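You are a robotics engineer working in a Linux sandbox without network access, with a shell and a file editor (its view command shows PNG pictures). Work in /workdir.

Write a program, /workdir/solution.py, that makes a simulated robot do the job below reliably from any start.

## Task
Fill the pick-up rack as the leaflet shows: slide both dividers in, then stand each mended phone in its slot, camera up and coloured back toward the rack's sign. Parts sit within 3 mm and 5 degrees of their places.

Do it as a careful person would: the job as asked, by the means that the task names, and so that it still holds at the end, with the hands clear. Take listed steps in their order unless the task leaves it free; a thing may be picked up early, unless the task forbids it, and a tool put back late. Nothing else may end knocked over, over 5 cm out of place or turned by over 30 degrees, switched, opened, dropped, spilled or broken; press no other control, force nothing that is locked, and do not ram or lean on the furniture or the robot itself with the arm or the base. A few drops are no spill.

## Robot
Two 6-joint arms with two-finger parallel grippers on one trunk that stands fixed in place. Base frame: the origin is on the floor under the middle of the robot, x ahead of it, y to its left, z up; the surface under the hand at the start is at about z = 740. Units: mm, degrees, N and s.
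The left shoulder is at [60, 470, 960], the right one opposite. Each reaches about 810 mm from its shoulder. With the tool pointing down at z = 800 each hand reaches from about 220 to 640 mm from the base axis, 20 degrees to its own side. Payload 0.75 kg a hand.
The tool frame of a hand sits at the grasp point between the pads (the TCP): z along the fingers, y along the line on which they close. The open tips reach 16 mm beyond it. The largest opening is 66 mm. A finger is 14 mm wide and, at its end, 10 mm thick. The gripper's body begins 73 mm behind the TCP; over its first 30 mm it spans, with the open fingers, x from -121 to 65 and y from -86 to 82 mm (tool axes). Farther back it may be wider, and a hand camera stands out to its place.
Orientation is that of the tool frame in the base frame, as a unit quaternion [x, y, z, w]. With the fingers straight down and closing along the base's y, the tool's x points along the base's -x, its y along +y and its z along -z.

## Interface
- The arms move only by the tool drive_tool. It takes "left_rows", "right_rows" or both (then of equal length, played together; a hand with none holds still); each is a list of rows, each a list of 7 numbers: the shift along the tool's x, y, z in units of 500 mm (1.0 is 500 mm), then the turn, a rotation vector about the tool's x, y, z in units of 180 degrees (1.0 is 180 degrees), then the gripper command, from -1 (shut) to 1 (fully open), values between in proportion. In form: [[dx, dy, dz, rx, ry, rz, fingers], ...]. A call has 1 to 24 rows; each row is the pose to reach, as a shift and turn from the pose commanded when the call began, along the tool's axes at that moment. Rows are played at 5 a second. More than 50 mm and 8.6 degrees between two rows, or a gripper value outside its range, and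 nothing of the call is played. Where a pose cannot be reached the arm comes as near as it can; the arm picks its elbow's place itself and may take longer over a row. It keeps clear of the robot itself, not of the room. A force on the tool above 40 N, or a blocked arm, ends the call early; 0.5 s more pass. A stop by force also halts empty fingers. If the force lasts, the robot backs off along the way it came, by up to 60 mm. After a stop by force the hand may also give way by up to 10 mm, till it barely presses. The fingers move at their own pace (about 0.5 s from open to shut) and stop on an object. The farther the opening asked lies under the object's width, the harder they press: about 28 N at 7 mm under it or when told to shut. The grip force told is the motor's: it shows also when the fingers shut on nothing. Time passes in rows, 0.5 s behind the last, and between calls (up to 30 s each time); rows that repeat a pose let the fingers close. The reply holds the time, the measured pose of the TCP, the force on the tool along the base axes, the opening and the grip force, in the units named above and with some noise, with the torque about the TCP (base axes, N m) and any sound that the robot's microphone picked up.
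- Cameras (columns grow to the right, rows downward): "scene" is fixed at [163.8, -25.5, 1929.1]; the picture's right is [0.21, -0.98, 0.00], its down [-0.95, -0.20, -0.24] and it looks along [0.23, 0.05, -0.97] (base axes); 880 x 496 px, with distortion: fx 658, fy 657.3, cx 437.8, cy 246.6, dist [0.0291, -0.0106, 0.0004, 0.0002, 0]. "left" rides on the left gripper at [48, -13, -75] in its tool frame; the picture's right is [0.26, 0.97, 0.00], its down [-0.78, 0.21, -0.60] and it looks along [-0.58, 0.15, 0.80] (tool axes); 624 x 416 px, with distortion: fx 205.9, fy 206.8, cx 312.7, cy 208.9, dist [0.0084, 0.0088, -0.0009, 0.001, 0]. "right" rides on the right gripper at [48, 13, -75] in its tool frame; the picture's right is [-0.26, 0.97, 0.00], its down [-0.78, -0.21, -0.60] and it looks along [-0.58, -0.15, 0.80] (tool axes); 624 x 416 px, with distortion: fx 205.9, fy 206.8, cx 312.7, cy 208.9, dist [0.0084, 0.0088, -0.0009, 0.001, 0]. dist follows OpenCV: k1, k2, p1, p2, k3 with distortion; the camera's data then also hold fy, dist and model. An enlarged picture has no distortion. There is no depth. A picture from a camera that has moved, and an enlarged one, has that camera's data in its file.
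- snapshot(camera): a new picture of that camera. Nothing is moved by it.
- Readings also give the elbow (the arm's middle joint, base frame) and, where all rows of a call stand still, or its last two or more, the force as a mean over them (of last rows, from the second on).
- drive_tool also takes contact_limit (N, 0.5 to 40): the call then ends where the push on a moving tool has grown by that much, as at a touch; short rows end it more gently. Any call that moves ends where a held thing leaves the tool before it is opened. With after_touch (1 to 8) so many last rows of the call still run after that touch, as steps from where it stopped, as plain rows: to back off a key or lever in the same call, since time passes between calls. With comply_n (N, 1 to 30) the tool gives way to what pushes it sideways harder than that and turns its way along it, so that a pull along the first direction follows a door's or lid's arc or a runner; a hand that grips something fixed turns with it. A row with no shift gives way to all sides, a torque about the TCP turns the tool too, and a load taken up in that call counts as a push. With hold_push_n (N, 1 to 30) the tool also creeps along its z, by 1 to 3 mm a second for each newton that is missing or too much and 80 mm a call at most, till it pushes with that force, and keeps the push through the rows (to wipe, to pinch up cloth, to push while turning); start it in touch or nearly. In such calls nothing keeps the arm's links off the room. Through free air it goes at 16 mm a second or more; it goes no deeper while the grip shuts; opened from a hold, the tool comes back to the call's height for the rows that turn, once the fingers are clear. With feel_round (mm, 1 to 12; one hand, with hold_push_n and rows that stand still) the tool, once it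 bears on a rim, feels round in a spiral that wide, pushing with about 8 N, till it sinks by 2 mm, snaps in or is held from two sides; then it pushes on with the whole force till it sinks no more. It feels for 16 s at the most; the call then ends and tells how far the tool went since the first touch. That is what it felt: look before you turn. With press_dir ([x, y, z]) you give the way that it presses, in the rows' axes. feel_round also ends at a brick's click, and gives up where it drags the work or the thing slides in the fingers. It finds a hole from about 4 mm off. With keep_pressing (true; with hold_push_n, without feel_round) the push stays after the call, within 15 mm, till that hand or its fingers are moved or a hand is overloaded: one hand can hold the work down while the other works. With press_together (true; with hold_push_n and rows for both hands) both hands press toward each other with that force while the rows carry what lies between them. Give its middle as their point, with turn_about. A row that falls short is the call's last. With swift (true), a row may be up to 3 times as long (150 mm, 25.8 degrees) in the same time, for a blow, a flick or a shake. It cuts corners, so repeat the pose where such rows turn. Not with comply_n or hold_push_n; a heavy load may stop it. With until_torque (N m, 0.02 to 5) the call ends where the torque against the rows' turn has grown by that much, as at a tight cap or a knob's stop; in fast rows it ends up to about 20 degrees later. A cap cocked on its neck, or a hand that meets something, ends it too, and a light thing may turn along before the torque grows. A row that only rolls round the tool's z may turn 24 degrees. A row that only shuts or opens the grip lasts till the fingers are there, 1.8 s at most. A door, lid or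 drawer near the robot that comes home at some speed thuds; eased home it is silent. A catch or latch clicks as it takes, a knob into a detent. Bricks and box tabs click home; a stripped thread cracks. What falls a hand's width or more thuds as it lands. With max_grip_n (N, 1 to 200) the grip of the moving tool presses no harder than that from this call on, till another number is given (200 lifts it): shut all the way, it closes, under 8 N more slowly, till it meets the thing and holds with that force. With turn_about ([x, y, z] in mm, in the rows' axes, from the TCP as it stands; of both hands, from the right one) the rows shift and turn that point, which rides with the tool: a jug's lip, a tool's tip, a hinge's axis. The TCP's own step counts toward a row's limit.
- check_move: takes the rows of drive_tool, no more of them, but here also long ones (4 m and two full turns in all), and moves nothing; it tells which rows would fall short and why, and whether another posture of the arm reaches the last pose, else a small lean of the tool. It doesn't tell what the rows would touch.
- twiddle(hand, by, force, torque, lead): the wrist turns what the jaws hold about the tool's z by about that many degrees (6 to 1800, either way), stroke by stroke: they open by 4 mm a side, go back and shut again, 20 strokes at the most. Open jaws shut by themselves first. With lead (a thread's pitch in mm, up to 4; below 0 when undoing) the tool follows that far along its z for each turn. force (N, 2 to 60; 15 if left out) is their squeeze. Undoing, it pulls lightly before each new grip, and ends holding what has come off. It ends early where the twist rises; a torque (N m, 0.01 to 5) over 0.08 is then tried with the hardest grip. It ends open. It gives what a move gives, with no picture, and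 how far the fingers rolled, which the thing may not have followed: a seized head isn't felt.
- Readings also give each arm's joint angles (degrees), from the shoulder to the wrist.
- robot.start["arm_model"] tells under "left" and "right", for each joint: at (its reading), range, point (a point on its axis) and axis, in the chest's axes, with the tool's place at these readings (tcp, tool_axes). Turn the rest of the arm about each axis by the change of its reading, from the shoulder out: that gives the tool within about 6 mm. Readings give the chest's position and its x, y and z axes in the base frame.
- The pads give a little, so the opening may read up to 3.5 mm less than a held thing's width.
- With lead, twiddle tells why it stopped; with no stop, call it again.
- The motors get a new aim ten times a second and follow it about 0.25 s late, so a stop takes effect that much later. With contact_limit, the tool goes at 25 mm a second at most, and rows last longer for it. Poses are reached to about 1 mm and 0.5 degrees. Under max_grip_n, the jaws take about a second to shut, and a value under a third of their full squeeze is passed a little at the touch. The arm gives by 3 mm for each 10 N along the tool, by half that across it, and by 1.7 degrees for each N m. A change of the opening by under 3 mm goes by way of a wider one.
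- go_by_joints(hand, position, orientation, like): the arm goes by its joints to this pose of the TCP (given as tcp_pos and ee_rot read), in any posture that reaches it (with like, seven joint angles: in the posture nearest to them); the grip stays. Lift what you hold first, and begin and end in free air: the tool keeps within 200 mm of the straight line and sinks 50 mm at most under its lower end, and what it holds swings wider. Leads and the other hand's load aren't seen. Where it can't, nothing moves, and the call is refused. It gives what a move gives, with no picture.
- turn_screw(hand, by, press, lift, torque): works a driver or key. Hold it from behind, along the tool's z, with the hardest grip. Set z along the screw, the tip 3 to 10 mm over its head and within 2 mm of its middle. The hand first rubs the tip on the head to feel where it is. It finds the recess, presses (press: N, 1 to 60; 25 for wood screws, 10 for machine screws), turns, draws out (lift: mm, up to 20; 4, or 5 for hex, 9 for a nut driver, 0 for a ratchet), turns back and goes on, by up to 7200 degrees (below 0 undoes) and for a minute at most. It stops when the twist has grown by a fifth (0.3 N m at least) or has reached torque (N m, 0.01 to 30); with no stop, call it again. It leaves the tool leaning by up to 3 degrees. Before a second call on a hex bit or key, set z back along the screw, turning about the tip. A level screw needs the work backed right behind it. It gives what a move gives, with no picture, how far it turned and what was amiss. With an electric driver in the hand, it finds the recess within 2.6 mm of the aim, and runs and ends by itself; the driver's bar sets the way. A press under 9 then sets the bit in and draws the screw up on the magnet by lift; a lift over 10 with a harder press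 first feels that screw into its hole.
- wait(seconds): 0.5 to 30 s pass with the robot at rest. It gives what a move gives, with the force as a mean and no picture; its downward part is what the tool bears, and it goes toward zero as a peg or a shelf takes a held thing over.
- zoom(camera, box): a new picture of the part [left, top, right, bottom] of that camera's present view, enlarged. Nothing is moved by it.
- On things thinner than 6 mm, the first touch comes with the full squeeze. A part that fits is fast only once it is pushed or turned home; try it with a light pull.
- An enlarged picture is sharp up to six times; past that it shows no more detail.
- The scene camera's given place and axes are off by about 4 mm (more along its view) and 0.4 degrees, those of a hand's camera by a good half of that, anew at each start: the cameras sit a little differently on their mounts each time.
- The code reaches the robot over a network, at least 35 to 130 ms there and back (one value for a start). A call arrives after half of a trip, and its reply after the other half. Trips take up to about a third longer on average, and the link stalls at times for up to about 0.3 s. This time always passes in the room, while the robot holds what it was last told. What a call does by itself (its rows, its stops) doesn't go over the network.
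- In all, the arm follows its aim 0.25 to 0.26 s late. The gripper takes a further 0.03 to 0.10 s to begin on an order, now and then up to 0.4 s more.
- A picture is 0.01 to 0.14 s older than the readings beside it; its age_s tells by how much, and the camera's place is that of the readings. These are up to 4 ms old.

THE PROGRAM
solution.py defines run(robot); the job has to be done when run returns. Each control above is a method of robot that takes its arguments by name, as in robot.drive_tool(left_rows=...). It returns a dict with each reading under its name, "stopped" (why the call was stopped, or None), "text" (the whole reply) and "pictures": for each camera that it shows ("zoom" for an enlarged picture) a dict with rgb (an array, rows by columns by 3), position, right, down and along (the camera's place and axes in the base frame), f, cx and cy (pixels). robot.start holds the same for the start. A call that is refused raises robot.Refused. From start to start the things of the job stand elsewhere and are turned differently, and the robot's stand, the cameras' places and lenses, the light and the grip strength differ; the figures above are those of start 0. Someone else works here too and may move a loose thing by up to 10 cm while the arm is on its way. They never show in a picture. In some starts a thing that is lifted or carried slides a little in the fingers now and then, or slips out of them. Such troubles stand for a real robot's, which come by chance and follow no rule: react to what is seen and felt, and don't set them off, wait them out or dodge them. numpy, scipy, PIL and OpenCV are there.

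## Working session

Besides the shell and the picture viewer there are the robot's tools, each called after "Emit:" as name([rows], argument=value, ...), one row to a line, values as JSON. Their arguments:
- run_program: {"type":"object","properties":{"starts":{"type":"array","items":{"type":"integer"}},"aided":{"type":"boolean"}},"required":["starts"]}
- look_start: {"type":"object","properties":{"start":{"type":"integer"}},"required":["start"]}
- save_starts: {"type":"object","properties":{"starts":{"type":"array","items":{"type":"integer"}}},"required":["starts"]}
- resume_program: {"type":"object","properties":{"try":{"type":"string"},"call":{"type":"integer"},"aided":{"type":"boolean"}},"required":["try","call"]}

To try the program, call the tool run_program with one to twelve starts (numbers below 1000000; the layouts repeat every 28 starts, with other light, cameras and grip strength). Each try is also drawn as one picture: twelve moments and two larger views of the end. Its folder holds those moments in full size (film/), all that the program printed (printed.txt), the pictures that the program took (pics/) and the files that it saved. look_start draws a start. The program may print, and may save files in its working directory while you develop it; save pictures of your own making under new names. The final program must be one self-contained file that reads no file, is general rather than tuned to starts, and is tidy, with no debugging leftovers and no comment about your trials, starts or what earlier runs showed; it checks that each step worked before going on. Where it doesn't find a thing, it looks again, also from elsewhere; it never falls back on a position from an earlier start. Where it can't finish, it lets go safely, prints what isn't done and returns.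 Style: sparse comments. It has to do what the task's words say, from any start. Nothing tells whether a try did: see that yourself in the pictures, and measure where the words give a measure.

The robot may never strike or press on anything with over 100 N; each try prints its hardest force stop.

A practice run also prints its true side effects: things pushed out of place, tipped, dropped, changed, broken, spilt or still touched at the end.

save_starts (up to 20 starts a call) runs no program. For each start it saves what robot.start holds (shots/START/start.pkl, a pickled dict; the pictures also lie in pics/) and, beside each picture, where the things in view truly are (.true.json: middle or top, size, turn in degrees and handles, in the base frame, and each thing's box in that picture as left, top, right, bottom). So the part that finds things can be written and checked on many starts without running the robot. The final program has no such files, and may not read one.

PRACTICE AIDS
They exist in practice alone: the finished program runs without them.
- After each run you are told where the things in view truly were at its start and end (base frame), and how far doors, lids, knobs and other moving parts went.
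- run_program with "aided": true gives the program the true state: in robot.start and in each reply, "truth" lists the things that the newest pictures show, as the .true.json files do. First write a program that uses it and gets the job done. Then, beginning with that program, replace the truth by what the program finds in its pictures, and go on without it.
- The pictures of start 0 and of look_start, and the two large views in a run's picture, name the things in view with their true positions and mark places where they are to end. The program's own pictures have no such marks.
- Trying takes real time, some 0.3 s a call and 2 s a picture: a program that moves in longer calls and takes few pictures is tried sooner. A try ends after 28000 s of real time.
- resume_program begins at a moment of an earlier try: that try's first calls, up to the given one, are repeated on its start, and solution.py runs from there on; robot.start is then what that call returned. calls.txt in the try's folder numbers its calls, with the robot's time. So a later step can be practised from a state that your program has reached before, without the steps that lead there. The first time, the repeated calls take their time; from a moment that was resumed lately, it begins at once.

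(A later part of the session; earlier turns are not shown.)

```bash
cd /workdir/dev; cat p1_geom.py p2_things.py p3_arm.py
```

```text
from collections import namedtuple
from functools import cached_property, lru_cache
from itertools import product
from types import SimpleNamespace

import cv2
import numpy as np
from scipy.fft import irfft2, next_fast_len, rfft2
from scipy.linalg import block_diag
from scipy.ndimage import gaussian_filter1d, maximum_filter1d
from scipy.sparse.csgraph import dijkstra
from scipy.spatial import ConvexHull
from scipy.spatial.transform import Rotation

# ---------------------------------------------------------------- poses


def rot(vector):
    return cv2.Rodrigues(np.radians(np.asarray(vector, float)))[0]


def rx(angle):
    return rot([angle, 0, 0])


def ry(angle):
    return rot([0, angle, 0])


def rz(angle):
    return rot([0, 0, angle])


def rotvec(R):
    return np.degrees(Rotation.from_matrix(R[..., :3, :3]).as_rotvec())


def pose(R=None, p=(0, 0, 0)):
    T = np.eye(4)
    if R is not None:
        T[:3, :3] = R
    T[:3, 3] = p
    return T


def shift(x=0.0, y=0.0, z=0.0):
    return pose(None, (x, y, z))


def inv(T):
    return np.linalg.inv(T)


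def apply(T, points):
    moved = np.asarray(points, float) @ T[..., :3, :3].swapaxes(-1, -2)
    return moved + (T[:3, 3] if T.ndim == 2 else T[..., None, :3, 3])


def twist(d):
    return pose(rot(d[3:]), d[:3])


def untwist(T):
    return np.concatenate([T[..., :3, 3], rotvec(T)], -1)


def apart(A, B):
    return np.linalg.norm(A[:3, 3] - B[:3, 3]), np.linalg.norm(rotvec(A[:3, :3].T @ B[:3, :3]))


def between(A, B, share):
    turn = rot(share * rotvec(A[:3, :3].T @ B[:3, :3]))
    return pose(A[:3, :3] @ turn, A[:3, 3] + share * (B[:3, 3] - A[:3, 3]))


def heading(T):
    return np.degrees(np.arctan2(T[1, 0], T[0, 0]))


def unit(v):
    return v / (np.linalg.norm(v, axis=-1, keepdims=True) + 1e-12)


def wrap(angle):
    return (angle + 180) % 360 - 180


# ---------------------------------------------------------------- solids


def box(x0, x1, y0, y1, z0, z1):
    return np.array([(x, y, z) for x in (x0, x1) for y in (y0, y1) for z in (z0, z1)], float)


def prism(outline, x0, x1):
    return np.array([(x, y, z) for x in (x0, x1) for y, z in outline], float)


def lattice(corners, spacing):
    """Points all through a box-like piece."""
    points = corners.reshape(2, 2, 2, 3)
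    for axis, step in enumerate(np.broadcast_to(spacing, 3)):
        a, b = np.split(points, 2, axis)
        count = int(np.linalg.norm(b - a, axis=-1).max() / step) + 2
        points = np.concatenate([a + share * (b - a) for share in np.linspace(0, 1, count)], axis)
    return points.reshape(-1, 3)


class Solid:
    """A union of convex pieces, each given by its corners."""

    def __init__(self, corners):
        self.corners = list(corners)
        self.points = np.vstack(corners)
        self.hulls = [ConvexHull(piece) for piece in corners]
        self.pieces = [h.equations[np.unique(h.equations.round(4) + 0.0, axis=0, return_index=True)[1]]
                       for h in self.hulls]
        self.planes = np.vstack(self.pieces)
        self.first = np.cumsum([0] + [len(p) for p in self.pieces])

    @cached_property
    def edges(self):
        """For each edge its ends, the normals of its two faces and the middle of its piece."""
        return np.array([np.vstack([h.points[np.delete(ends, k)], h.equations[[i, j], :3], h.points.mean(0)])
                         for h in self.hulls for i, ends in enumerate(h.simplices)
                         for k, j in enumerate(h.neighbors[i])
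                         if j > i and h.equations[i, :3] @ h.equations[j, :3] < 0.99])

    def cast(self, origin, rays):
        """Distance factor and plane number of the first hit of each ray (inf and -1 for none)."""
        rays = np.ascontiguousarray(rays.T, np.float32)
        best = np.full(rays.shape[1], np.inf, np.float32)
        face = np.full(rays.shape[1], -1)
        for planes, first in zip(self.pieces, self.first):
            height = (planes[:, :3] @ origin + planes[:, 3]).astype(np.float32)
            front = np.flatnonzero(height > 0)
            if not len(front):
                continue
            rate = (-planes[:, :3].T / np.where(abs(height) < 1e-6, -1e-6, height)).T.astype(np.float32) @ rays
            enter = rate[front].min(0)
            hit = np.flatnonzero((enter > np.maximum(rate[height <= 0].max(0), 1e-9)) & (enter > 1 / best))
            best[hit] = 1 / enter[hit]
            face[hit] = first + front[rate[front][:, hit].argmin(0)]
        return best, face

    def distance(self, points):
        """Signed distance, on the short side outside corners."""
        flat = np.ascontiguousarray(points.reshape(-1, 3).T, np.float32)
        nearest = np.full(flat.shape[1], np.inf, np.float32)
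        for planes in self.pieces:
            planes = planes.astype(np.float32)
            np.minimum(nearest, (planes[:, :3] @ flat + planes[:, 3:]).max(0), out=nearest)
        return nearest.reshape(points.shape[:-1])


# ---------------------------------------------------------------- the things

TABLE = 740.0
LEAFLET = (("white", "blue", "orange"), ("green", "pink", "black"), ("red", "yellow", "purple"))
COLOURS = {
    "white": (227, 222, 210), "blue": (66, 108, 198), "orange": (250, 148, 72),
    "green": (72, 150, 90), "pink": (220, 150, 175), "black": (56, 55, 54),
    "red": (202, 55, 61), "yellow": (246, 224, 76), "purple": (118, 74, 168),
    "divider": (128, 84, 52), "finger": (30, 30, 30), "rack": (190, 186, 118), "table": (95, 130, 104),
    "printer": (64, 71, 72),
}
SLOT_X, SLOT_Y, GROOVE_X = (-83.4, 0.0, 83.4), (40.0, 0.0, -40.0), 41.7
STEPS, SLOT_FLOORS, GROOVE_FLOOR = (93.0, 82.2, 64.3, 46.3), (44.0, 26.0, 8.0), 8.0


def rack_solid():
    """Origin on the table under its middle; y points from the sign to the back."""
    foot, wide = 3.5, 58.3
    end = [(-wide, foot), (-wide, 50.1), (40.1, 97), (wide, 97), (wide, foot)]
    pieces = [prism(end, -129, -122.7), prism(end, 122.7, 129), box(-128, 128, -57, 57, foot, 8),
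              box(-128, 128, -wide + 0.01, -54.9, foot, STEPS[3] - 2.7),
              box(-128, 128, 54.9, wide - 0.01, foot, STEPS[0] - 2.7)]
    for a, b in (-122.7, -44), (-39.4, 39.4), (44, 122.7):
        for (c, d), top in zip(((46.1, wide), (6.1, 33.9), (-33.9, -6.1), (-wide, -46.1)), STEPS):
            pieces.append(np.vstack([box(a, b, c, d, foot, top - 2.7),
                                     box(a + 1.25, b - 1.25, c + 2.25, d - 2.25, top - 1, top)]))
    return Solid(pieces)


def phone_solid(wide=29.4, long=62.5, thick=3.9, radius=8.8):
    """Origin in its middle; y points to the camera end, z out of the coloured back."""
    arc = np.radians(np.linspace(0, 90, 5))
    return Solid([np.array([(sx * (wide + radius * (np.cos(a) - 1)), sy * (long + radius * (np.sin(a) - 1)), z)
                            for a in arc for sx in (-1, 1) for sy in (-1, 1) for z in (-thick, thick)])])


def divider_solid(low=56.6, knee=24.0, long=52.5, high=104.0):
    """Origin in the middle of its foot; y points to the high end."""
    return Solid([prism([(-long, 0), (-long, low), (knee, high), (long, high), (long, 0)], -1.5, 1.5)])


def fingers_solid(opening, grow=0.0, tip=(-1.5, 8.45, 0, 2, 16.2), root=(-22.3, 20.9, 5.45, 27.9, -45)):
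    levels = [tip[:4] + (tip[4] + grow,), root, root[:4] + (-70,)]
    return Solid([np.array([(x, side * (opening / 2 + y), z) for x0, x1, y0, y1, z in levels
                            for x in (x0 - grow, x1 + grow) for y in (y0 - grow, y1 + grow)]) for side in (-1, 1)])


RACK, PHONE, DIVIDER = rack_solid(), phone_solid(), divider_solid()


# ---------------------------------------------------------------- arm geometry

SIDES = ("left", "right")
SHOULDER = {"left": np.array([60.0, 470, 960]), "right": np.array([60.0, -470, 960])}
MIRROR = {"left": np.array([-1, 1, 1, -1, 1, -1]), "right": np.ones(6)}
UPPER, FORE, HAND, BEND = 305.94, 300.0, 199.7, 11.31


def turns(axis, angles):
    a = np.radians(angles)
    i, j = (axis + 1) % 3, (axis + 2) % 3
    R = np.zeros(np.shape(a) + (3, 3))
    R[..., axis, axis] = 1
    R[..., i, i] = R[..., j, j] = np.cos(a)
    R[..., j, i], R[..., i, j] = np.sin(a), -np.sin(a)
    return R


def links(side, q):
    """Elbow, wrist and tool pose for rows of six joint angles."""
    base = turns(2, q[..., 0])
    elbow = SHOULDER[side] + UPPER * (base @ turns(1, q[..., 1] + BEND))[..., 2]
    fore = base @ turns(1, q[..., 1] + q[..., 2])
    wrist = elbow + FORE * fore[..., 2]
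    T = np.zeros(q.shape[:-1] + (4, 4))
    T[..., :3, :3] = fore @ turns(2, q[..., 3]) @ turns(1, q[..., 4]) @ turns(2, q[..., 5])
    T[..., :3, 3] = wrist + HAND * T[..., :3, 2]
    T[..., 3, 3] = 1
    return elbow, wrist, T


def forward(side, q):
    return links(side, q)[2]


def inverse(side, T):
    """Joint angles with the wrist bent forward; out of reach, the elbow comes out straight."""
    w = T[..., :3, 3] - HAND * T[..., :3, 2] - SHOULDER[side]
    d = np.linalg.norm(w, axis=-1)
    elbow = np.arccos(np.clip((d * d - UPPER ** 2 - FORE ** 2) / (2 * UPPER * FORE), -1, 1))
    lean = np.arccos(w[..., 2] / d) - np.arctan2(FORE * np.sin(elbow), UPPER + FORE * np.cos(elbow))
    swing = np.arctan2(w[..., 1], w[..., 0])
    fore = turns(2, np.degrees(swing)) @ turns(1, np.degrees(lean + elbow))
    M = fore.swapaxes(-1, -2) @ T[..., :3, :3]
    q = [swing, lean, elbow, np.arctan2(M[..., 1, 2], M[..., 0, 2]), np.arccos(np.clip(M[..., 2, 2], -1, 1)),
         np.arctan2(M[..., 2, 1], -M[..., 2, 0])]
    return np.degrees(np.stack(q, -1)) + [0, -BEND, BEND, 0, 0, 0]


LOWEST, HIGHEST = np.array([-120, -95, 22, -168, 14, -169]), np.array([120, 68, 165, 168, 121, 169])
OPEN, PAD_X, TIP = 66.0, 3.5, 16.2
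RAILS = [np.array([(x, y, z) for y, xs in ((0, (-38, 33)), (end, (-22, 22))) for x in xs for z in (-100, -73)])
         for end in (-82, 82)]
BODY = [box(33, 66, -29, 29, -97, -69), box(-41, 33, -24, 24, -130, -83), box(-120, -41, -32, 32, -140, -90),
        box(-38, 38, -42, 42, -165, -130)]
Hand = namedtuple("Hand", "solid fingers body")


@lru_cache(None)
def hand_model(opening):
    levels = (PAD_X - 6, PAD_X + 6, 3.5, TIP), (-27, 27, 28, -46), (-24, 24, 29, -73)
    tips, roots = ([np.array([(level[i], side * (opening / 2 + k * level[2]), level[3])
                              for i in (0, 1) for k in (0, 1) for level in pair]) for side in (-1, 1)]
                   for pair in (levels[:2], levels[1:]))
    body = [lattice(piece, 30) for piece in roots + BODY] + [lattice(piece, (12, 40, 30)) for piece in RAILS]
    return Hand(Solid(tips + roots + RAILS + BODY), np.vstack([lattice(piece, (20, 30, 9)) for piece in tips]),
                np.vstack(body))


def strain(q):
    """How awkward postures are; infinite beyond the joints' ranges."""
    room = np.minimum(q - LOWEST, HIGHEST - q)
    cost = (np.clip(1 - room / [20, 9, 28, 25, 16, 25], 0, 1) ** 2) @ [3, 5, 10, 3, 4, 3]
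    return np.where((room >= 0).all(-1), cost, np.inf)
```

```bash
cd /workdir/dev; cat p6_control.py; cat v.sh; cat dbg.py
```

```text
# ---------------------------------------------------------------- moving and looking


class Trouble(Exception):
    """A step did not work."""


class Lost(Trouble):
    """A held thing has left the hand."""


class Arm:
    """Joint angles q are as read; poses are true ones, as far as the calibration knows."""

    def __init__(self, side, start):
        self.side, self.errors = side, np.zeros(9)
        self.take(start)
        self.mount = self.lens = inv(forward(side, self.q)) @ View(start["pictures"][side]).told
        self.aim, self.opening = self.q.copy(), OPEN
        self.load = self.grasp = self.seized = None
        self.adrift = False
        self.lag = np.array([[0, 0.9, 0, 0, 0.2, 0], [0.15, 1.15, 0.5, 0.25, 0.3, 0.3], [0, 1.4, 0, 0, 0, 0]]).T
        self.doubt = np.array([np.diag([1.0, 0.03, 0.3])] * 6)

    def take(self, reply):
        self.told_angles = list(reply[self.side + "_joint angles"])
        self.q = np.delete(self.told_angles, 2) * MIRROR[self.side]
        self.width, self.upward_force = reply[self.side + "_gripper_width"], reply[self.side + "_wrist_force"][2]

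    def holds(self, grasp):
        return abs(self.width - grasp.width + 0.8) < min(4.5, 0.45 * grasp.width)

    def tool(self, q=None, errors=None):
        errors = self.errors if errors is None else errors
        T = forward(self.side, (self.q if q is None else q) + errors[..., :6])
        T[..., :3, 3] += errors[..., 6:]
        return T

    def joints(self, T):
        return inverse(self.side, shift(*-self.errors[6:]) @ T) - self.errors[:6]

    def load_pose(self):
        return self.tool() @ inv(self.grasp.G)

    def bones(self, q):
        elbow, wrist, T = links(self.side, q + self.errors[:6])
        chain = np.stack([(SHOULDER[self.side] + elbow) / 2, elbow, wrist, T[..., :3, 3] - 140 * T[..., :3, 2]], -2)
        return chain + self.errors[6:]

    def aims(self, path):
        """Commands that lead each joint by what its friction and sag will hold it back."""
        at, aim, way, out = self.q.copy(), self.aim.copy(), np.zeros(6), []
        for q in path:
            moves = abs(q - at) > 0.09
            way = np.where(moves, np.sign(q - at), way)
            aim = np.where(moves, q - (self.lag * lag_terms(q, way)).sum(1), aim)
            at = np.where(moves, q, at)
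            out.append(aim)
        return np.array(out), way

    def learn_lag(self, before, way):
        for j, terms in enumerate(lag_terms(self.q, way)):
            self.doubt[j] += np.diag([0.01, 0.002, 0.001]) * (1 + min(abs(self.q - before).max(), 30) / 3)
            surprise = np.clip(self.q[j] - self.aim[j] - terms @ self.lag[j], -1.2, 1.2)
            if way[j] and (abs(self.q[j] - before[j]) > 0.15 or surprise * way[j] < 0):
                gain = self.doubt[j] @ terms / (terms @ self.doubt[j] @ terms + 0.03)
                self.lag[j] += gain * surprise
                self.lag[j, 1] = np.clip(self.lag[j, 1], 0, 2.5)
                self.doubt[j] -= np.outer(gain, terms @ self.doubt[j])


def lag_terms(q, way):
    """For each joint an offset, friction against its way and sag; the last two grow with the shoulder's load."""
    load = np.array([0, np.sin(np.radians(q[1] + BEND)) - 0.6, 0, 0, 0, 0])
    return np.c_[np.ones(6), -way * (1 + 0.35 * load), load]


def row_lengths(side, path):
    """How many rows at full speed each leg of a path of joint angles takes."""
    T = forward(side, path)
    cosine = (np.einsum("nij,nij->n", T[1:, :3, :3], T[:-1, :3, :3]) - 1) / 2
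    return np.max([np.linalg.norm(np.diff(T[:, :3, 3], axis=0), axis=1) / 47,
                   np.degrees(np.arccos(cosine.clip(-1, 1))) / 8.2, abs(np.diff(path, axis=0)).max(1) / 12], 0)


def subdivide(path, step):
    return np.vstack([path[:1]] + [np.linspace(a, b, int(abs(b - a).max() / step) + 2)[1:]
                                   for a, b in zip(path[:-1], path[1:])])


class Calibration:
    """Joint zeros, base shifts and the scene camera's mount, fitted to each arm's sightings of one thing."""

    PARTS = {"left": np.arange(9), "right": np.arange(9, 18), "scene": np.arange(18, 24)}
    PRIOR = np.array(([1, 0.5, 0.5, 3, 2, 3, 3, 3, 3] * 2) + [4, 4, 6, 0.4, 0.4, 0.4]) ** -2.0

    def __init__(self, arms):
        self.arms, self.values, self.marks = arms, np.zeros(24), {}
        self.covariance = np.diag(1 / self.PRIOR)

    def camera(self, view, values=None):
        values = self.values[None, self.PARTS[view.camera]] if values is None else values
        if view.camera == "scene":
            return view.told @ np.array([twist(v) for v in values])
        return self.arms[view.camera].tool(view.q, values) @ self.arms[view.camera].lens

    def slopes(self, view, before, after):
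        """The twist of before @ camera @ after, and how it changes with the camera's values."""
        part = self.PARTS[view.camera]
        trials = self.values[part] + np.vstack([0 * part, 0.01 * np.eye(len(part))])
        r = untwist(before @ self.camera(view, trials) @ after)
        return r[0], (r[1:] - r[0]).T / 0.01

    def doubt(self, view):
        """Root of the spread of a camera's pose, in its own frame."""
        J, part = self.slopes(view, inv(view.T), np.eye(4))[1], self.PARTS[view.camera]
        rest = [0.1, 0.01] if view.camera == "scene" else [0.8, 0.25]
        return np.linalg.cholesky(J @ self.covariance[np.ix_(part, part)] @ J.T + np.diag(np.repeat(rest, 3) ** 2))

    def begin(self, arm, thing, view, fit):
        self.values[self.PARTS[arm.side]] = 0
        self.marks[arm.side] = SimpleNamespace(pose=view.T @ fit.M, level=thing.solid is RACK, sightings=[])
        self.add(arm, view, fit)

    def add(self, arm, view, fit):
        mark, far = self.marks[arm.side], view.camera == "scene"
        own = [0.2] * 3 + [0.05] * 3 if mark.level else [0.3] * 3 + ([4, 4, 0.3] if far else [0.7, 1.2, 0.2])
        ray = pose(rot(np.degrees(np.cross([0, 0, 1], unit(fit.M[:3, 3])))))
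        seen = [0.5, 0.5, 6 if mark.level else 15, 0.03, 0.03, 0.03] if far else [0.8] * 3 + [0.2] * 3
        root = spread((inv(fit.M) @ ray, seen), (np.eye(4), own))
        mark.sightings.append((view, fit.M, inv(root @ root.T + 4 * inv(fit.information + 1e-3 * np.eye(6)))))
        self.solve()
        view.T = self.camera(view)[0]

    def solve(self):
        marks = list(self.marks.values())
        for tolerance in 1e4, 300, 40, 20, 20:
            H = np.diag(np.r_[self.PRIOR, np.zeros(6 * len(marks))])
            pull = np.r_[-self.PRIOR * self.values, np.zeros(6 * len(marks))]
            for k, mark in enumerate(marks):
                own = np.arange(24 + 6 * k, 30 + 6 * k)
                if mark.level:
                    flat = pose(rz(heading(mark.pose)), [*mark.pose[:2, 3], TABLE])
                    H[own[2:5], own[2:5]] += 30
                    pull[own[2:5]] += 30 * untwist(inv(mark.pose) @ flat)[2:5]
                for view, M, weight in mark.sightings:
                    r, J = self.slopes(view, inv(mark.pose), M)
                    J, index = np.c_[J, -np.eye(6)], np.r_[self.PARTS[view.camera], own]
                    weight = weight / (1 + r @ weight @ r / tolerance)
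                    H[np.ix_(index, index)] += J.T @ weight @ J
                    pull[index] -= J.T @ weight @ r
            step = np.linalg.solve(H, pull)
            self.values += step[:24]
            for mark, d in zip(marks, step[24:].reshape(-1, 6)):
                mark.pose = mark.pose @ twist(d)
        self.covariance = inv(H)[:24, :24]
        for side, arm in self.arms.items():
            arm.errors = self.values[self.PARTS[side]]


class Rig:
    """The robot's arms and cameras."""

    def __init__(self, robot):
        self.robot = robot
        self.arms = {side: Arm(side, robot.start) for side in SIDES}
        self.left, self.right = self.arms.values()
        self.calibration = Calibration(self.arms)
        self.cameras = {name: View(picture) for name, picture in robot.start["pictures"].items()}
        self.gain = np.float32(1)

    def send(self, arm, aims):
        base = inv(forward(arm.side, arm.aim))
        fingers = float(np.clip(2 * arm.opening / OPEN - 1, -1, 1))
        rows = [[*(untwist(base @ T) / ([500] * 3 + [180] * 3)).tolist(), fingers] for T in forward(arm.side, aims)]
        try:
            reply = self.robot.drive_tool(**{arm.side + "_rows": rows})
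        except self.robot.Refused as refusal:
            raise Trouble(f"a move was refused: {refusal}")
        for each in self.arms.values():
            each.take(reply)
        arm.aim = (arm.q if reply["stopped"] else aims[-1]).copy()
        arm.adrift |= bool(reply["stopped"])
        if arm.load and not arm.holds(arm.grasp):
            thing, arm.load = arm.load, None
            raise Lost(f"the {thing.name} has left the {arm.side} hand")
        return reply["stopped"]

    def anchor(self, arm):
        """Rows count from the commanded pose, which a stop changes. This sets it anew, in free air."""
        T = forward(arm.side, arm.aim)
        try:
            arm.take(self.robot.go_by_joints(hand=arm.side, position=T[:3, 3].tolist(), like=arm.told_angles,
                                             orientation=Rotation.from_matrix(T[:3, :3]).as_quat().tolist()))
            arm.adrift = False
        except self.robot.Refused:
            pass

    def drive(self, arm, path, speed=1.0, free=True):
        """Follows joint angles, easing in and out. Returns why it was stopped, if so."""
        before = arm.q.copy()
        fine = subdivide(np.vstack([arm.q, path]), 0.4)
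        aims, way = arm.aims(fine[1:])
        done = np.cumsum(row_lengths(arm.side, fine))
        asked = np.cumsum(row_lengths(arm.side, np.vstack([arm.aim, aims])))
        picks, i = [], -1
        while i < len(aims) - 1:
            at, led = (done[i], asked[i]) if picks else (0, 0)
            step = min(speed, 0.35 + 0.8 * at, 0.12 + 0.55 * (done[-1] - at))
            i = max(i + 1, min(np.searchsorted(done, at + step), np.searchsorted(asked, led + 1)) - 1)
            picks.append(i)
        for chunk in np.array_split(picks, (len(picks) - 1) // 21 + 1):
            stopped = self.send(arm, aims[chunk])
            if stopped:
                return stopped
        if free and not arm.adrift:
            arm.learn_lag(before, way)
        return None

    def line(self, arm, T, speed=0.5, free=True):
        """A straight move; free says that nothing is touched on the way."""
        start = arm.tool()
        count = int(max(np.divide(apart(start, T), (5, 2)))) + 1
        path = arm.joints(np.array([between(start, T, (k + 1) / count) for k in range(count)]))
        if (path < LOWEST - [5, 5, 10, 5, 9, 5]).any() or (path > HIGHEST + [5, 4, 8, 5, 4, 5]).any() or \
                abs(np.diff(path, axis=0, prepend=arm.q[None])).max() > 40:
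            raise Trouble(f"the {arm.side} arm cannot get there in a straight line")
        return self.drive(arm, path, speed, free)

    def settle(self, arm, T, miss, run_up=None, speed=0.4, free=True, tries=6):
        """Goes to a pose till miss() is under 1. Friction is most alike if it comes from run_up each time."""
        for attempt in range(tries):
            if miss() < 1 + 0.12 * attempt:
                return True
            if run_up is not None and attempt in (2, 4):
                self.line(arm, run_up, speed, free)
            self.line(arm, T, speed, free)
        return miss() < 2

    def grip(self, arm, opening):
        if opening != arm.opening:
            arm.opening = opening
            self.send(arm, np.array([arm.aim] * 2))

    def zoom(self, camera, points, margin=12):
        """An enlarged picture of these points."""
        full, arm = self.cameras[camera], self.arms.get(camera)
        if arm:
            full.T = arm.tool() @ arm.mount
        u = np.clip(full.project(points), 0, full.size)
        middle = (u.max(0) + u.min(0)) / 2
        half = np.maximum((u.max(0) - u.min(0)) / 2 + margin, full.size / 12)
        corners = np.r_[np.maximum(middle - half, 0), np.minimum(middle + half, full.size)]
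        picture = self.robot.zoom(camera=camera, box=[int(c) for c in corners])["pictures"]["zoom"]
        view = View(picture, np.float32(1) if arm else self.gain)
        view.camera = camera
        if arm:
            view.q = arm.q
            view.blockers = [(fingers_solid(arm.width, 1.5), inv(arm.lens))]
        view.T = self.calibration.camera(view)[0]
        return view
# compact trace: v.sh run from to
grep -v ' scene ' /workdir/runs/$1/dbg.txt | sed -e 's/  */ /g' -e 's/\[ /[/g' -e 's/ \]/]/g' -e 's/\. / /g' -e 's/\.\]/]/g' | awk -v a=$2 -v b=$3 '{ if (match($0, / c[0-9]+/)) c = substr($0, RSTART+2, RLENGTH-2)+0; if (c >= a && c <= b) print }' | cut -c1-${4:-170}


# ================================================================ development only
import pickle, time, sys, traceback
np.set_printoptions(suppress=True, linewidth=200, precision=1)
DBG = SimpleNamespace(truth={}, log=[], n=0, calls=0, robot=None, t0=time.time(), last=None, save=True, job=None, rest={}, held=lambda: [a.load.colour + ' mended phone' for a in (DBG.job.arms if DBG.job else []) if a.load])
def _truth(thing, T=None):
    T = thing.pose if T is None else T
    if thing.solid is RACK: t = DBG.truth.get('pick-up rack'); z = 740
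    elif thing.solid is PHONE: t = DBG.truth.get(thing.colour + ' mended phone'); z = t and t[0]['centre'][2]
    else: t = DBG.truth.get('rack divider')
    if not t or T is None: return ''
    mid = apply(T, [0, 0, 48.5 if thing.solid is RACK else 52 if thing.solid is DIVIDER else 0])
    t = min(t, key=lambda a: np.linalg.norm(mid - a['centre']))
    return 'err %s yaw %.1f (tilt %.0f/%.0f)' % (mid - t['centre'], wrap(heading(T) - t['yaw']), np.degrees(np.arccos(min(1, abs(T[2, 2])))), t['tilt'])
class Spy:
    def __init__(s, r): s.r = r; s.start = r.start; s.Refused = r.Refused; s.take(r.start)
    def take(s, reply):
        new = {}
        for t in reply.get('truth') or []: new.setdefault(t['name'], []).append(t)
        for k, v in new.items():
            old = DBG.rest.setdefault(k, v)
            if k != 'rack divider' and 'mailer' not in k and k not in DBG.held() and np.linalg.norm(np.subtract(old[0]['centre'], v[0]['centre'])) + abs(wrap(old[0]['yaw'] - v[0]['yaw'])) * (v[0]['tilt'] < 45) > 3.5:
                print('  MOVED c%d' % DBG.calls, k, old[0]['centre'], old[0]['yaw'], '->', v[0]['centre'], v[0]['yaw'], 'tilt', v[0]['tilt']); DBG.rest[k] = v
            elif k in DBG.held(): DBG.rest[k] = v
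        DBG.truth.update(new)
        if 'right_tcp_pos' in reply: DBG.last = reply
        return reply
    def __getattr__(s, name):
        def call(**k):
            DBG.calls += 1
            r = s.take(getattr(s.r, name)(**k))
            if r.get('stopped'): print('  STOPPED', DBG.calls, r['stopped'])
            if name == 'drive_tool':
                DBG.log.append(dict(call=DBG.calls, args=k, reply={a: b for a, b in r.items() if a != 'pictures'}))
                if 'ound' in r['text'] or 'short' in r['text']: print('  TEXT', DBG.calls, [l for l in r['text'].split('\n') if 'ound' in l or 'short' in l])
            return r
        return call
def _draw(view, items, name):
    im = np.ascontiguousarray(np.clip(view.image[:, :, ::-1], 0, 255).astype(np.uint8))
    for solid, M, col in items:
        for p in view.edge_points(solid, M, 6)[1]: cv2.circle(im, tuple((p * 8).astype(int).tolist()), 7, col, -1, cv2.LINE_AA, 3)
    cv2.imwrite(name, im, [cv2.IMWRITE_JPEG_QUALITY, 88])
def _wrapfit(f, rack):
    def g(view, *a):
        fit = f(view, *a); solid, guess = (RACK, a[0]) if rack else a[:2]
        DBG.n += 1
        DBG.fit = 'f%03d' % DBG.n
        if DBG.save:
            _draw(view, [(solid, guess, (255, 0, 0)), (solid, fit.M, (0, 0, 255))], 'f%03d_c%03d.jpg' % (DBG.n, DBG.calls))
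        kind = 'R' if rack else 'P' if solid is PHONE else 'D' if solid is DIVIDER else solid.corners
        DBG.log.append(dict(call=DBG.calls, n=DBG.n, kind=kind, args=a if rack else a[1:], fit=tuple(fit), T=view.T, told=view.told, q=view.q, camera=view.camera,
                            gain=view.gain, f=view.f, c=view.c, blockers=[('R' if s is RACK else s.corners, M) for s, M in view.blockers]))
        return fit
    return g
fit_outline, fit_rack = _wrapfit(fit_outline, False), _wrapfit(fit_rack, True)
_vi = View.__init__
def _vinit(s, picture, gain=np.float32(1)): _vi(s, picture, gain); s.gain = gain
View.__init__ = _vinit
_fit = Bench.fit
def _bfit(s, thing, view, T, root):
    fit = _fit(s, thing, view, T, root)
    x = ' plain %.2f end %.2f' % (plainness(view, fit.M), camera_end(view, fit.M)) if thing.solid is PHONE and thing.seat is None and thing not in [a.load for a in s.rig.arms.values()] else ''
    col = '' if thing.solid is RACK else ' col %.1f' % unlike(tone(view.colour_of(thing.solid, fit.M)), tone(COLOURS[thing.colour]))
    print('  %s c%d %s %s q %.2f%s%s d %s %s' % (DBG.fit, DBG.calls, view.camera, thing.name, fit.quality, col, x, untwist(inv(T) @ view.T @ fit.M), _truth(thing, view.T @ fit.M)))
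    return fit
Bench.fit = _bfit
def _trace(cls, name, after=None):
    f = getattr(cls, name)
    def g(s, *a, **k):
        c = DBG.calls
        if not after: print(' >', name, c, 't', DBG.last['t'], *[getattr(x, 'name', getattr(x, 'side', '')) for x in a])
        r = f(s, *a, **k)
        if after: after(s, c, r, *a, **k)
        return r
    setattr(cls, name, g)
def _line(s, c, r, arm, T, *a, **k):
    print('    line c%d' % DBG.calls, arm.side, 'at', T[:3, 3], 'off', untwist(inv(T) @ arm.tool()), 'F', np.array(DBG.last[arm.side + '_wrist_force']), 'w', arm.width, *([] if not (arm.load and arm.grasp.final and DBG.job) else ['foot', DBG.job.foot_error(arm.load, 0).mean(0)]))
def _go(s, c, r, arm, T, *a, **k):
    print('    go c%d-%d' % (c, DBG.calls), arm.side, 'at', T[:3, 3], 'q', arm.q.round(), 'off', untwist(inv(T) @ arm.tool()), 'w', arm.width)
def _grip(s, c, r, arm, o): print('    grip c%d' % DBG.calls, arm.side, o, 'w', arm.width, DBG.last[arm.side + '_grip_force'])
_trace(Rig, 'line', _line); _trace(Rig, 'grip', _grip)
if 'Job' in globals():
    _trace(Job, 'go', _go)
    _ji = Job.__init__
    def _jinit(s, r): _ji(s, r); DBG.job = s
    Job.__init__ = _jinit
    def _check(s, c, r, thing):
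        x = ''
        T = DBG.truth.get('pick-up rack'); t = DBG.truth.get('rack divider' if thing.solid is DIVIDER else thing.colour + ' mended phone')
        if T and t:
            R = pose(rz(T[0]['yaw']), [*T[0]['centre'][:2], 740]); want = apply(thing.place, [0, 0, 52 * (thing.solid is DIVIDER)])
            t = min(t, key=lambda a: np.linalg.norm(apply(inv(R), a['centre']) - want)); x = 'TRUE %s tilt %s' % (apply(inv(R), t['centre']) - want, t['tilt'])
        mid = [0, 0, 52 * (thing.solid is DIVIDER)]
        print('  CHECK', thing.name, apply(thing.seat, mid) - apply(thing.place, mid), '%.1f mm %.1f deg' % thing.error(), x)
    _trace(Job, 'check', _check)
    def _co(s, c, r, arm, thing, grasp, look): print('  HOLD', arm.side, 'wide' if grasp.width > 20 else 'flat', 'final' if grasp.final else '', 'tip', apply(arm.grasp.G, [PAD_X, 0, TIP]), 'dir', arm.grasp.G[:3, 2] * 10, 'q', arm.q.round())
    _trace(Job, 'close_on', _co)
    for _n in 'calibrate put_back pick hand_over insert seat straighten search recover final_check'.split():
        if hasattr(Job, _n): _trace(Job, _n)
_run = run if 'run' in globals() else None
def run(robot):
    out = sys.stdout; sys.stdout = open('dbg.txt', 'w', 1)
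    try: (experiment if 'experiment' in globals() else _run)(Spy(robot))
    except Exception: traceback.print_exc(file=sys.stdout)
    finally:
        sys.stdout.close(); sys.stdout = out
        print(''.join([l for l in open('dbg.txt') if not l.startswith(' ')][-14:]), end='')
        print('calls', DBG.calls, 'real', round(time.time() - DBG.t0), 'sim', DBG.last['t'])
        pickle.dump(DBG.log, open('log.pkl', 'wb'))
```

```bash
cd /workdir/dev; cat p4_vision.py p5_scene.py
```

```text
# ---------------------------------------------------------------- fitting solids to pictures

DRAWS = np.random.default_rng(0).normal(size=(2500, 6))


def tone(rgb):
    """Two colour differences and the brightness, all logarithmic."""
    r, g, b = np.moveaxis(np.log(np.asarray(rgb, np.float32) + 12), -1, 0)
    return np.stack([(r - g) * 0.707, (r + g - 2 * b) * 0.408, (r + g + b) / 3], -1)


def unlike(tones, reference, shade=0.45):
    """How far tones lie from a reference tone. On strong colours hue counts most and shade least."""
    strength = np.hypot(*reference[:2])
    light = (tones[..., 2] - reference[2]) / (0.35 + 0.9 * strength)
    light = np.maximum(light, -shade * light)
    if strength < 0.13:
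        return np.sqrt((((tones - reference)[..., :2] / 0.1) ** 2).sum(-1) + light ** 2)
    a, b = reference[:2] / strength
    along = np.maximum(tones[..., 0] * a + tones[..., 1] * b, 0)
    hue = (tones[..., 1] * a - tones[..., 0] * b) / (0.045 + 0.16 * along)
    return np.sqrt(hue ** 2 + (np.log((along + 0.06) / (strength + 0.06)) / 0.5) ** 2 + light ** 2)


class View:
    """A picture without distortion. Poses called M are in the camera's frame."""

    def __init__(self, picture, gain=np.float32(1)):
        self.f, self.c = picture["f"], np.array([picture["cx"], picture["cy"]])
        U, _, V = np.linalg.svd(np.c_[picture["right"], picture["down"], picture["along"]])
        self.told = self.T = pose(U @ V, picture["position"])
        self.image = np.minimum(picture["rgb"].astype(np.float32) * gain, 255 * gain.min())
        self.size = np.array(self.image.shape[1::-1])
        self.blockers, self.camera, self.q = [], None, None

    def project(self, points):
        return self.pixels(apply(inv(self.T), points))

    def pixels(self, P):
        return self.c + self.f * P[..., :2] / np.maximum(P[..., 2:], 1e-3)

    def rays(self, u):
        return np.concatenate([(u - self.c) / self.f, np.ones(u.shape[:-1] + (1,))], -1)

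    def inside(self, u, margin):
        return ((u >= margin) & (u <= self.size - 1 - margin)).all(-1)

    def sample(self, u, image=None):
        u = u.astype(np.float32)
        return cv2.remap(self.image if image is None else image, u[..., 0], u[..., 1], cv2.INTER_LINEAR,
                         borderMode=cv2.BORDER_REPLICATE)

    def hidden(self, P):
        out = np.zeros(P.shape[:-1], bool)
        for solid, M in self.blockers:
            out |= hit(solid, M, P)[0] < 1
        return out

    def edge_points(self, solid, M, spacing):
        """Visible points on edges: on the solid, in the picture, their normals there, and which are outline."""
        E = solid.edges
        facing = ((E[:, 2:4] * (inv(M)[:3, 3] - E[:, :1])).sum(-1) > 0) & ~mirrors(solid, M, E[:, 2:4])
        rim = facing.sum(1) == 1
        shown = rim | (facing.all(1) & ((E[:, 2] * E[:, 3]).sum(1) < 0.8))
        inner = np.where(rim[:, None], -np.where(facing[:, :1], E[:, 3], E[:, 2]), unit(E[:, 4] - E[:, 0]))[shown]
        E, rim = E[shown], rim[shown]
        length = np.linalg.norm(self.pixels(apply(M, E[:, 0])) - self.pixels(apply(M, E[:, 1])), axis=1)
        ends = np.r_[0, np.cumsum(np.clip(length / spacing, 1e-3, 80))]
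        at = np.arange(0.5, ends[-1])
        i = np.searchsorted(ends, at) - 1
        X = E[i, 0] + ((at - ends[i]) / np.diff(ends)[i])[:, None] * (E[i, 1] - E[i, 0])
        P = apply(M, X)
        u = self.pixels(P)
        keep = (P[:, 2] > 20) & self.inside(u, 4) & ~self.hidden(P)
        if len(solid.pieces) > 1:
            keep &= hit(solid, M, P)[0] > 1 - 0.6 / np.linalg.norm(P, axis=1)
        along = unit(self.pixels(apply(M, X + 0.1 * unit(E[i, 1] - E[i, 0]))) - u)
        n = np.c_[-along[:, 1], along[:, 0]]
        inward = self.pixels(apply(M, X + 0.1 * inner[i])) - u
        n[(n * inward).sum(1) > 0] *= -1
        return X[keep], u[keep], n[keep], rim[i][keep]

    def profiles(self, u, n, offsets, blur):
        image = cv2.GaussianBlur(self.image, (0, 0), blur)
        line = u[:, None] + offsets[:, None] * n[:, None]
        side = np.c_[n[:, 1], -n[:, 0]][:, None]
        return sum(self.sample(line + k * side, image) for k in (-2, 0, 2)) / 3

    def slopes(self, M, X, n):
        """Pixels that edge points move along their normals, for each mm and degree of the solid."""
        P = apply(M, X)
        z = P[:, 2:]
        g = self.f * np.c_[n / z, -(n * P[:, :2]).sum(1, keepdims=True) / z ** 2] @ M[:3, :3]
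        return np.c_[g, np.radians(np.cross(X, g))]

    def colour_of(self, solid, M):
        X = solid.points[np.random.default_rng(0).integers(len(solid.points), size=(400, 3))].mean(1)
        P = apply(M, X)
        u = self.pixels(P)
        u = u[self.inside(u, 0) & ~self.hidden(P) & ~mirrors(solid, M, solid.planes[hit(solid, M, P)[1], :3])]
        return np.median(self.sample(u[None])[0], 0) if len(u) else np.zeros(3)


def mirrors(solid, M, normals):
    """A phone's screen seen at a slant shows only its surroundings."""
    return (normals[..., 2] < -0.99) & (solid is PHONE and unit(inv(M)[:3, 3])[2] > -0.6)


def hit(solid, M, rays):
    back = inv(M)
    depth, face = solid.cast(back[:3, 3], rays.reshape(-1, 3) @ back[:3, :3].T)
    return depth.reshape(rays.shape[:-1]), face.reshape(rays.shape[:-1])


class Edges:
    """Points on a solid's edges, with a score for each offset at which the edge might truly lie."""

    def __init__(self, view, X, u, n, rim, scores, step):
        self.view, self.X, self.u, self.n, self.rim, self.scores, self.step = view, X, u, n, rim, scores, step
        self.reach = scores.shape[1] // 2

    def search(self, M, root):
        """The best pose out of many drawn from the spread root."""
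        J = self.view.slopes(M, self.X, self.n) @ root / self.step
        rows = np.arange(len(J))
        centre, spread = np.zeros(6), np.eye(6) * 1.2
        for _ in range(6):
            blur = np.clip(0.15 * np.sqrt(((J @ spread) ** 2).sum(1).mean()), 0.7, 3)
            scores = np.pad(gaussian_filter1d(self.scores.clip(0) ** 2, blur, axis=1) * blur, ((0, 0), (1, 1)))
            trial = centre + DRAWS @ spread.T
            at = np.clip(np.rint(trial @ J.T).astype(int) + self.reach + 1, 0, scores.shape[1] - 1)
            best = trial[np.argsort(0.001 * (trial ** 2).sum(1) - scores[rows, at].mean(1))[:40]]
            centre, spread = best[:10].mean(0), np.linalg.cholesky(np.cov(best.T) * 1.5 + 1e-4 * np.eye(6))
        return M @ twist(root @ best[0])

    def settle(self, M, guess, root, wide):
        """Least squares on the pose and on how much blur swells the outline."""
        a, b, c = self.scores[:, :-2], self.scores[:, 1:-1], self.scores[:, 2:]
        weight = np.where((b > a) & (b >= c) & (b > 0.25), b, 0) ** 3
        place = np.arange(1 - self.reach, self.reach) + np.clip((a - c) / np.minimum(a - 2 * b + c, -1e-6), -1, 1) / 2
        prior, swell = block_diag(inv(root @ root.T), 2.0), 0.0
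        for sigma in np.geomspace(wide, 0.8, 8) * self.step:
            now = ((self.view.pixels(apply(M, self.X)) - self.u) * self.n).sum(1) + swell * self.rim
            error = place * self.step - now[:, None]
            w = weight * np.exp(-0.5 * (error / sigma) ** 2)
            total = w.sum(1)
            self.found = total / (total + 0.05)
            J = np.c_[self.view.slopes(M, self.X, self.n), self.rim]
            trust = self.found / (2 * self.step) ** 2
            H = J.T @ (J * trust[:, None])
            pull = J.T @ (trust * (w * error).sum(1) / (total + 1e-9)) - prior @ np.r_[untwist(inv(guess) @ M), swell]
            step = np.linalg.solve(H + prior, pull)
            M, swell = M @ twist(step[:6]), swell + step[6]
        self.information = H[:6, :6] - np.outer(H[6, :6], H[6, :6]) / (H + prior)[6, 6]
        return M


def outline_edges(view, solid, M, colour, step, reach):
    X, u, n, rim = view.edge_points(solid, M, 6)
    if rim.sum() < 12:
        return None
    beside = view.rays(u[:, None] + np.array([-2.5, 2.5])[:, None] * step * n[:, None])
    keep = rim | ((hit(solid, M, beside)[1] >= 0).all(1) & (len(solid.pieces) == 1))
    X, u, n, rim = X[keep], u[keep], n[keep], rim[keep]
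    real = view.profiles(u, n, np.arange(-reach - 3, reach + 4) * step, 0.6 * step)
    far = unlike(tone(real), tone(colour))
    within, beyond = (far[:, :-6] + far[:, 1:-5]) / 2, (far[:, 5:-1] + far[:, 6:]) / 2
    brighter = real[:, 4:-2].sum(2) > real[:, 2:-4].sum(2)
    fitting = np.where(rim[:, None],
                       0.7 + 0.7 * (beyond - within) / (beyond + within + 0.3) - 0.15 * np.clip(within - 1.5, 0, 3),
                       0.95 - 0.25 * np.clip(np.maximum(within, beyond) - 1.5, 0, 3) - 0.35 * brighter)
    change = np.linalg.norm(real[:, 4:-2] - real[:, 2:-4], axis=2)
    level = real[:, 3:-3].mean(2).min(1, keepdims=True) * 0.05 + 4
    peak = change / maximum_filter1d(change + 1e-3, 5, axis=1)
    scores = peak * change / (change + level) * gaussian_filter1d(fitting.clip(0.2, 1), 1.0, axis=1)
    return Edges(view, X, u, n, rim, scores, step)


def face_shades(solid):
    normal, offset = solid.planes[:, :3], -solid.planes[:, 3]
    outer = ((abs(normal[:, 0]) > 0.99) & (offset > 128)) | ((abs(normal[:, 1]) > 0.99) & (offset > 57))
    _, first, kind = np.unique(np.c_[np.round(normal * 2.4) + 0.0, outer], axis=0, return_index=True,
                               return_inverse=True)
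    up = normal[first, 2]
    return kind.ravel(), np.where(up > 0.85, 1, np.where(up > 0.2, 0.78, np.where(outer[first], 0.66, 0.52)))


RACK_KIND, RACK_SHADE = face_shades(RACK)


def rack_edges(view, M, step, reach, learn):
    """The rack's edges lie close together, so whole rendered profiles are matched."""
    X, u, n, _ = view.edge_points(RACK, M, 7)
    half, none = 4, len(RACK_SHADE)
    rays = view.rays(u[:, None] + np.arange(-3 * half - 1, 3 * half + 2)[:, None] / 3 * step * n[:, None])
    depth, face = hit(RACK, M, rays)
    keep = ~view.hidden(rays[:, ::13] * np.minimum(depth[:, ::13, None], 2000)).any(1)
    if keep.sum() < 20:
        return None
    X, u, n, face = X[keep], u[keep], n[keep], face[keep]
    kind = np.where(face < 0, none, RACK_KIND[face])
    real = view.profiles(u, n, np.arange(-half - reach, half + reach + 1) * step, 0.55 * step)
    middle, coarse = real[:, reach:reach + 2 * half + 1], kind[:, 1::3]
    colours = np.r_[RACK_SHADE, 0][:, None] ** [1, 1, 1.6] * np.percentile(middle[coarse < none], 80, axis=0)
    for k in range(none * learn):
        pure = (kind[:, :-2:3] == k) & (coarse == k) & (kind[:, 2::3] == k)
        if pure.sum() > 15:
            colours[k] = np.median(middle[pure], 0)
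    behind = np.where(coarse[:, :1] == none, real[:, 0], real[:, -1])
    model = np.where((kind == none)[..., None], behind[:, None], colours[kind])
    model = np.diff(gaussian_filter1d(model, 2.4, axis=1, mode="nearest")[:, 1::3], axis=1)
    model *= np.hanning(2 * half + 4)[2:-2, None] ** 0.5
    windows = np.lib.stride_tricks.sliding_window_view(np.diff(real, axis=1), 2 * half, axis=1)
    size = np.sqrt((model ** 2).sum((1, 2)))[:, None]
    scores = np.einsum("nsck,nkc->ns", windows, model) / (size + 3)
    scores /= np.sqrt((windows ** 2).sum((2, 3)) + (0.6 * size) ** 2 + 16)
    keep = size[:, 0] > 7
    if keep.sum() < 20:
        return None
    return Edges(view, X[keep], u[keep], n[keep], np.zeros(keep.sum()), scores[keep], step)


Fit = namedtuple("Fit", "M quality information")


def spread(*parts):
    """Root of the sum of spreads, each given as (frame within the solid's frame, six deviations or a root)."""
    total = np.zeros((6, 6))
    for T, deviations in parts:
        R = T[:3, :3]
        A = np.block([[R, np.radians(np.cross(T[:3, 3], R.T).T)], [np.zeros((3, 3)), R]])
        A = A @ (np.diag(deviations) if np.ndim(deviations) == 1 else deviations)
        total += A @ A.T
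    return np.linalg.cholesky(total)


def fit_outline(view, solid, guess, root, colour):
    X, _, n, _ = view.edge_points(solid, guess, 12)
    span = 2.8 * np.sqrt(((view.slopes(guess, X, n) @ root) ** 2).sum(1).max(initial=0))
    first = np.clip(span / 25, 1.5, 3)
    M = guess
    for step, reach in (first, int(np.clip(span / first, 6, 35))), (1.5, 7), (1, 5), (1, 3):
        edges = outline_edges(view, solid, M, colour, step, reach)
        if edges is None:
            return Fit(guess, 0.0, np.zeros((6, 6)))
        if M is guess:
            M = edges.settle(edges.search(M, root), guess, root, 1.5)
        else:
            M = edges.settle(M, guess, root, reach / 2)
        colour = view.colour_of(solid, M) if solid is PHONE else colour
    return Fit(M, edges.found.mean(), edges.information)


def turn_onto_rack(view, M, widest):
    """Turns the camera so that the rack's edges meet those in the picture best."""
    _, u, n, _ = view.edge_points(RACK, M, 9)
    if len(u) < 20:
        return M
    face = hit(RACK, M, view.rays(u[:, None] + np.array([-4, 4])[:, None] * n[:, None]))[1]
    contrast = np.diff(np.where(face < 0, 0.3, RACK_SHADE[RACK_KIND[face]]))[:, 0]
    grey = np.log(cv2.GaussianBlur(view.image[..., 0], (0, 0), 2.5) + 20)
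    slope = np.dstack([cv2.Sobel(grey, cv2.CV_32F, 1, 0), cv2.Sobel(grey, cv2.CV_32F, 0, 1)]) / 8
    slope /= np.linalg.norm(slope, axis=2, keepdims=True) + 0.015
    rays = view.rays(u)
    axis = unit(rays.mean(0))
    across = unit(np.cross([0, 1, 0], axis))
    axes = np.array([across, np.cross(axis, across)])
    steps = np.arange(-widest, widest, max(np.degrees(3 / view.f), widest / 30))
    grid = np.stack(np.meshgrid(steps, steps), -1).reshape(-1, 2)
    best = -np.inf, np.eye(3)
    for roll in np.arange(-int(widest / 1.5), int(widest / 1.5) + 1) * 1.5:
        P = rays @ rot(axis * roll).T
        moves = np.array([view.pixels(P @ rot(a).T) - view.pixels(P @ rot(-a).T) for a in axes]) / 2
        U = view.pixels(P).astype(np.float32) + np.tensordot(grid, moves, 1).astype(np.float32)
        score = (np.einsum("gnk,nk->gn", view.sample(U, slope), n.astype(np.float32)) * view.inside(U, 0)) @ contrast
        if score.max() > best[0]:
            best = score.max(), rot(grid[score.argmax()] @ axes) @ rot(axis * roll)
    return pose(best[1]) @ M


def fit_rack(view, guess, root, widest=0):
    M = turn_onto_rack(view, guess, widest) if widest else guess
    for step, reach, learn in (2.5, 6, False), (1.6, 5, False), (1, 5, True), (1, 3, True):
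        edges = rack_edges(view, M, step, reach, learn)
        if edges is None:
            return Fit(guess, 0.0, np.zeros((6, 6)))
        M = edges.settle(M, guess, root, reach * 0.6)
    return Fit(M, edges.found.mean(), edges.information)


# ---------------------------------------------------------------- searching the table

AREA = box(200, 830, -640, 640, TABLE, TABLE)
CELL, LEVEL = 2.5, TABLE + 15


class TopView:
    """A picture laid flat on the table; rows run along x and columns along y."""

    def __init__(self, view):
        self.view, self.corner = view, AREA[0, :2]
        cells = np.indices(((AREA[-1] - AREA[0])[:2] / CELL).astype(int)).transpose(1, 2, 0)
        self.points = np.dstack([self.corner + cells * CELL, np.full(cells.shape[:2], LEVEL)])
        P = apply(inv(view.T), self.points)
        u = view.pixels(P)
        self.seen = view.inside(u, 0) & (P[..., 2] > 0) & ~view.hidden(P)
        self.image = view.sample(u, cv2.GaussianBlur(view.image, (0, 0), 0.6))
        self.tones = tone(self.image)

    def white_balance(self):
        """The gains that give the table its usual colour."""
        green = self.seen & (self.tones[..., 0] < -0.08) & (abs(self.tones[..., 1]) < 0.35)
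        return (COLOURS["table"] / np.median(self.image[green], 0)).astype(np.float32)

    def likeness(self, name):
        far = unlike(self.tones, tone(COLOURS[name]), 1.2 if name == "white" else 0.45)
        return np.where(self.seen, 1 / (1 + (far / 0.9) ** 2), 0)

    def cells(self, points):
        eye = self.view.T[:3, 3]
        flat = eye + (points - eye) * ((LEVEL - eye[2]) / (points[..., 2:] - eye[2]))
        return (flat[..., :2] - self.corner) / CELL

    def shape(self, points, size=None, origin=(0, 0)):
        hull = cv2.convexHull(np.rint((self.cells(points) - origin)[:, ::-1] * 16).astype(np.int32))
        mask = np.zeros(size or self.seen.shape, np.uint8)
        return cv2.fillConvexPoly(mask, hull, 255, cv2.LINE_AA, 4).astype(np.float32) / 255

    def match(self, likeness, solid, stances, count, near=None):
        """Poses at which the solid's outline is filled with a colour that its surroundings lack."""
        middle = np.array([480.0, -150.0]) if near is None else near
        centre, low = (middle - self.corner) / CELL, np.zeros(2, int)
        reach = int(abs(self.cells(apply(shift(*middle) @ np.array(stances), solid.points)) - centre).max()) + 5
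        if near is not None:
            low = np.maximum(centre - reach - 10, 0).astype(int)
            likeness = likeness[low[0]:low[0] + 2 * reach + 20, low[1]:low[1] + 2 * reach + 20]
        size = [next_fast_len(n + reach, True) for n in likeness.shape]
        spectrum = rfft2(np.float32(likeness), size)
        scores = []
        for stance in stances:
            inner = self.shape(apply(shift(*middle) @ stance, solid.points), (2 * reach + 1,) * 2, centre - reach)
            ring = cv2.dilate(inner, cv2.getStructuringElement(cv2.MORPH_ELLIPSE, (7, 7))) - inner
            kernel = rfft2((inner / inner.sum() - ring / ring.sum())[::-1, ::-1], size)
            scores.append(irfft2(spectrum * kernel, size)[reach:, reach:][:likeness.shape[0], :likeness.shape[1]])
        best, which = np.max(scores, 0), np.argmax(scores, 0)
        if near is not None:
            best[np.hypot(*(np.indices(best.shape).T + low - centre).T) > 8] = -1
        found = []
        for _ in range(count):
            at = np.unravel_index(best.argmax(), best.shape)
            found.append((best[at], shift(*(self.corner + (low + at) * CELL)) @ stances[which[at]]))
            outline = self.shape(apply(found[-1][1], solid.points), best.shape, low)
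            best[cv2.dilate(outline, np.ones((13, 13))) > 0] = -1
        return found


def stances(height, step, span=360, R=np.eye(3)):
    return [pose(rz(yaw) @ R, (0, 0, height)) for yaw in np.arange(0, span, step)]


def face_of(view, M, side=1):
    """One face of a phone at two pixels to the mm, with its y down the rows."""
    y, x = np.mgrid[-60:60.1:0.5, -27:27.1:0.5]
    P = apply(M, np.dstack([x, y, np.full(x.shape, 3.9 * side)]))
    u = view.pixels(P)
    return view.sample(u), view.inside(u, 0) & ~view.hidden(P)


def camera_end(view, M):
    """Above zero where the lenses and the flash lie at the +y end."""
    face, seen = face_of(view, M)
    grey = cv2.GaussianBlur(np.log(face.mean(2) + 25), (0, 0), 1.0)
    marks = np.clip(abs(grey - cv2.GaussianBlur(grey, (0, 0), 5)) - 0.02, 0, 0.25) * seen
    return np.log((marks[-90:-8, 8:66].mean() + 0.001) / (marks[8:90, -66:-8].mean() + 0.001))


def plainness(view, M, side=1):
    """Near 1 on the smooth middle of a phone, near 0 on print."""
    grey = np.log(face_of(view, M, side)[0][80:160, 14:-14].mean(2) + 25)
    return 1 / (1 + (np.mean(abs(cv2.GaussianBlur(grey, (0, 0), 2) - cv2.GaussianBlur(grey, (0, 0), 8))) / 0.02) ** 2)
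```

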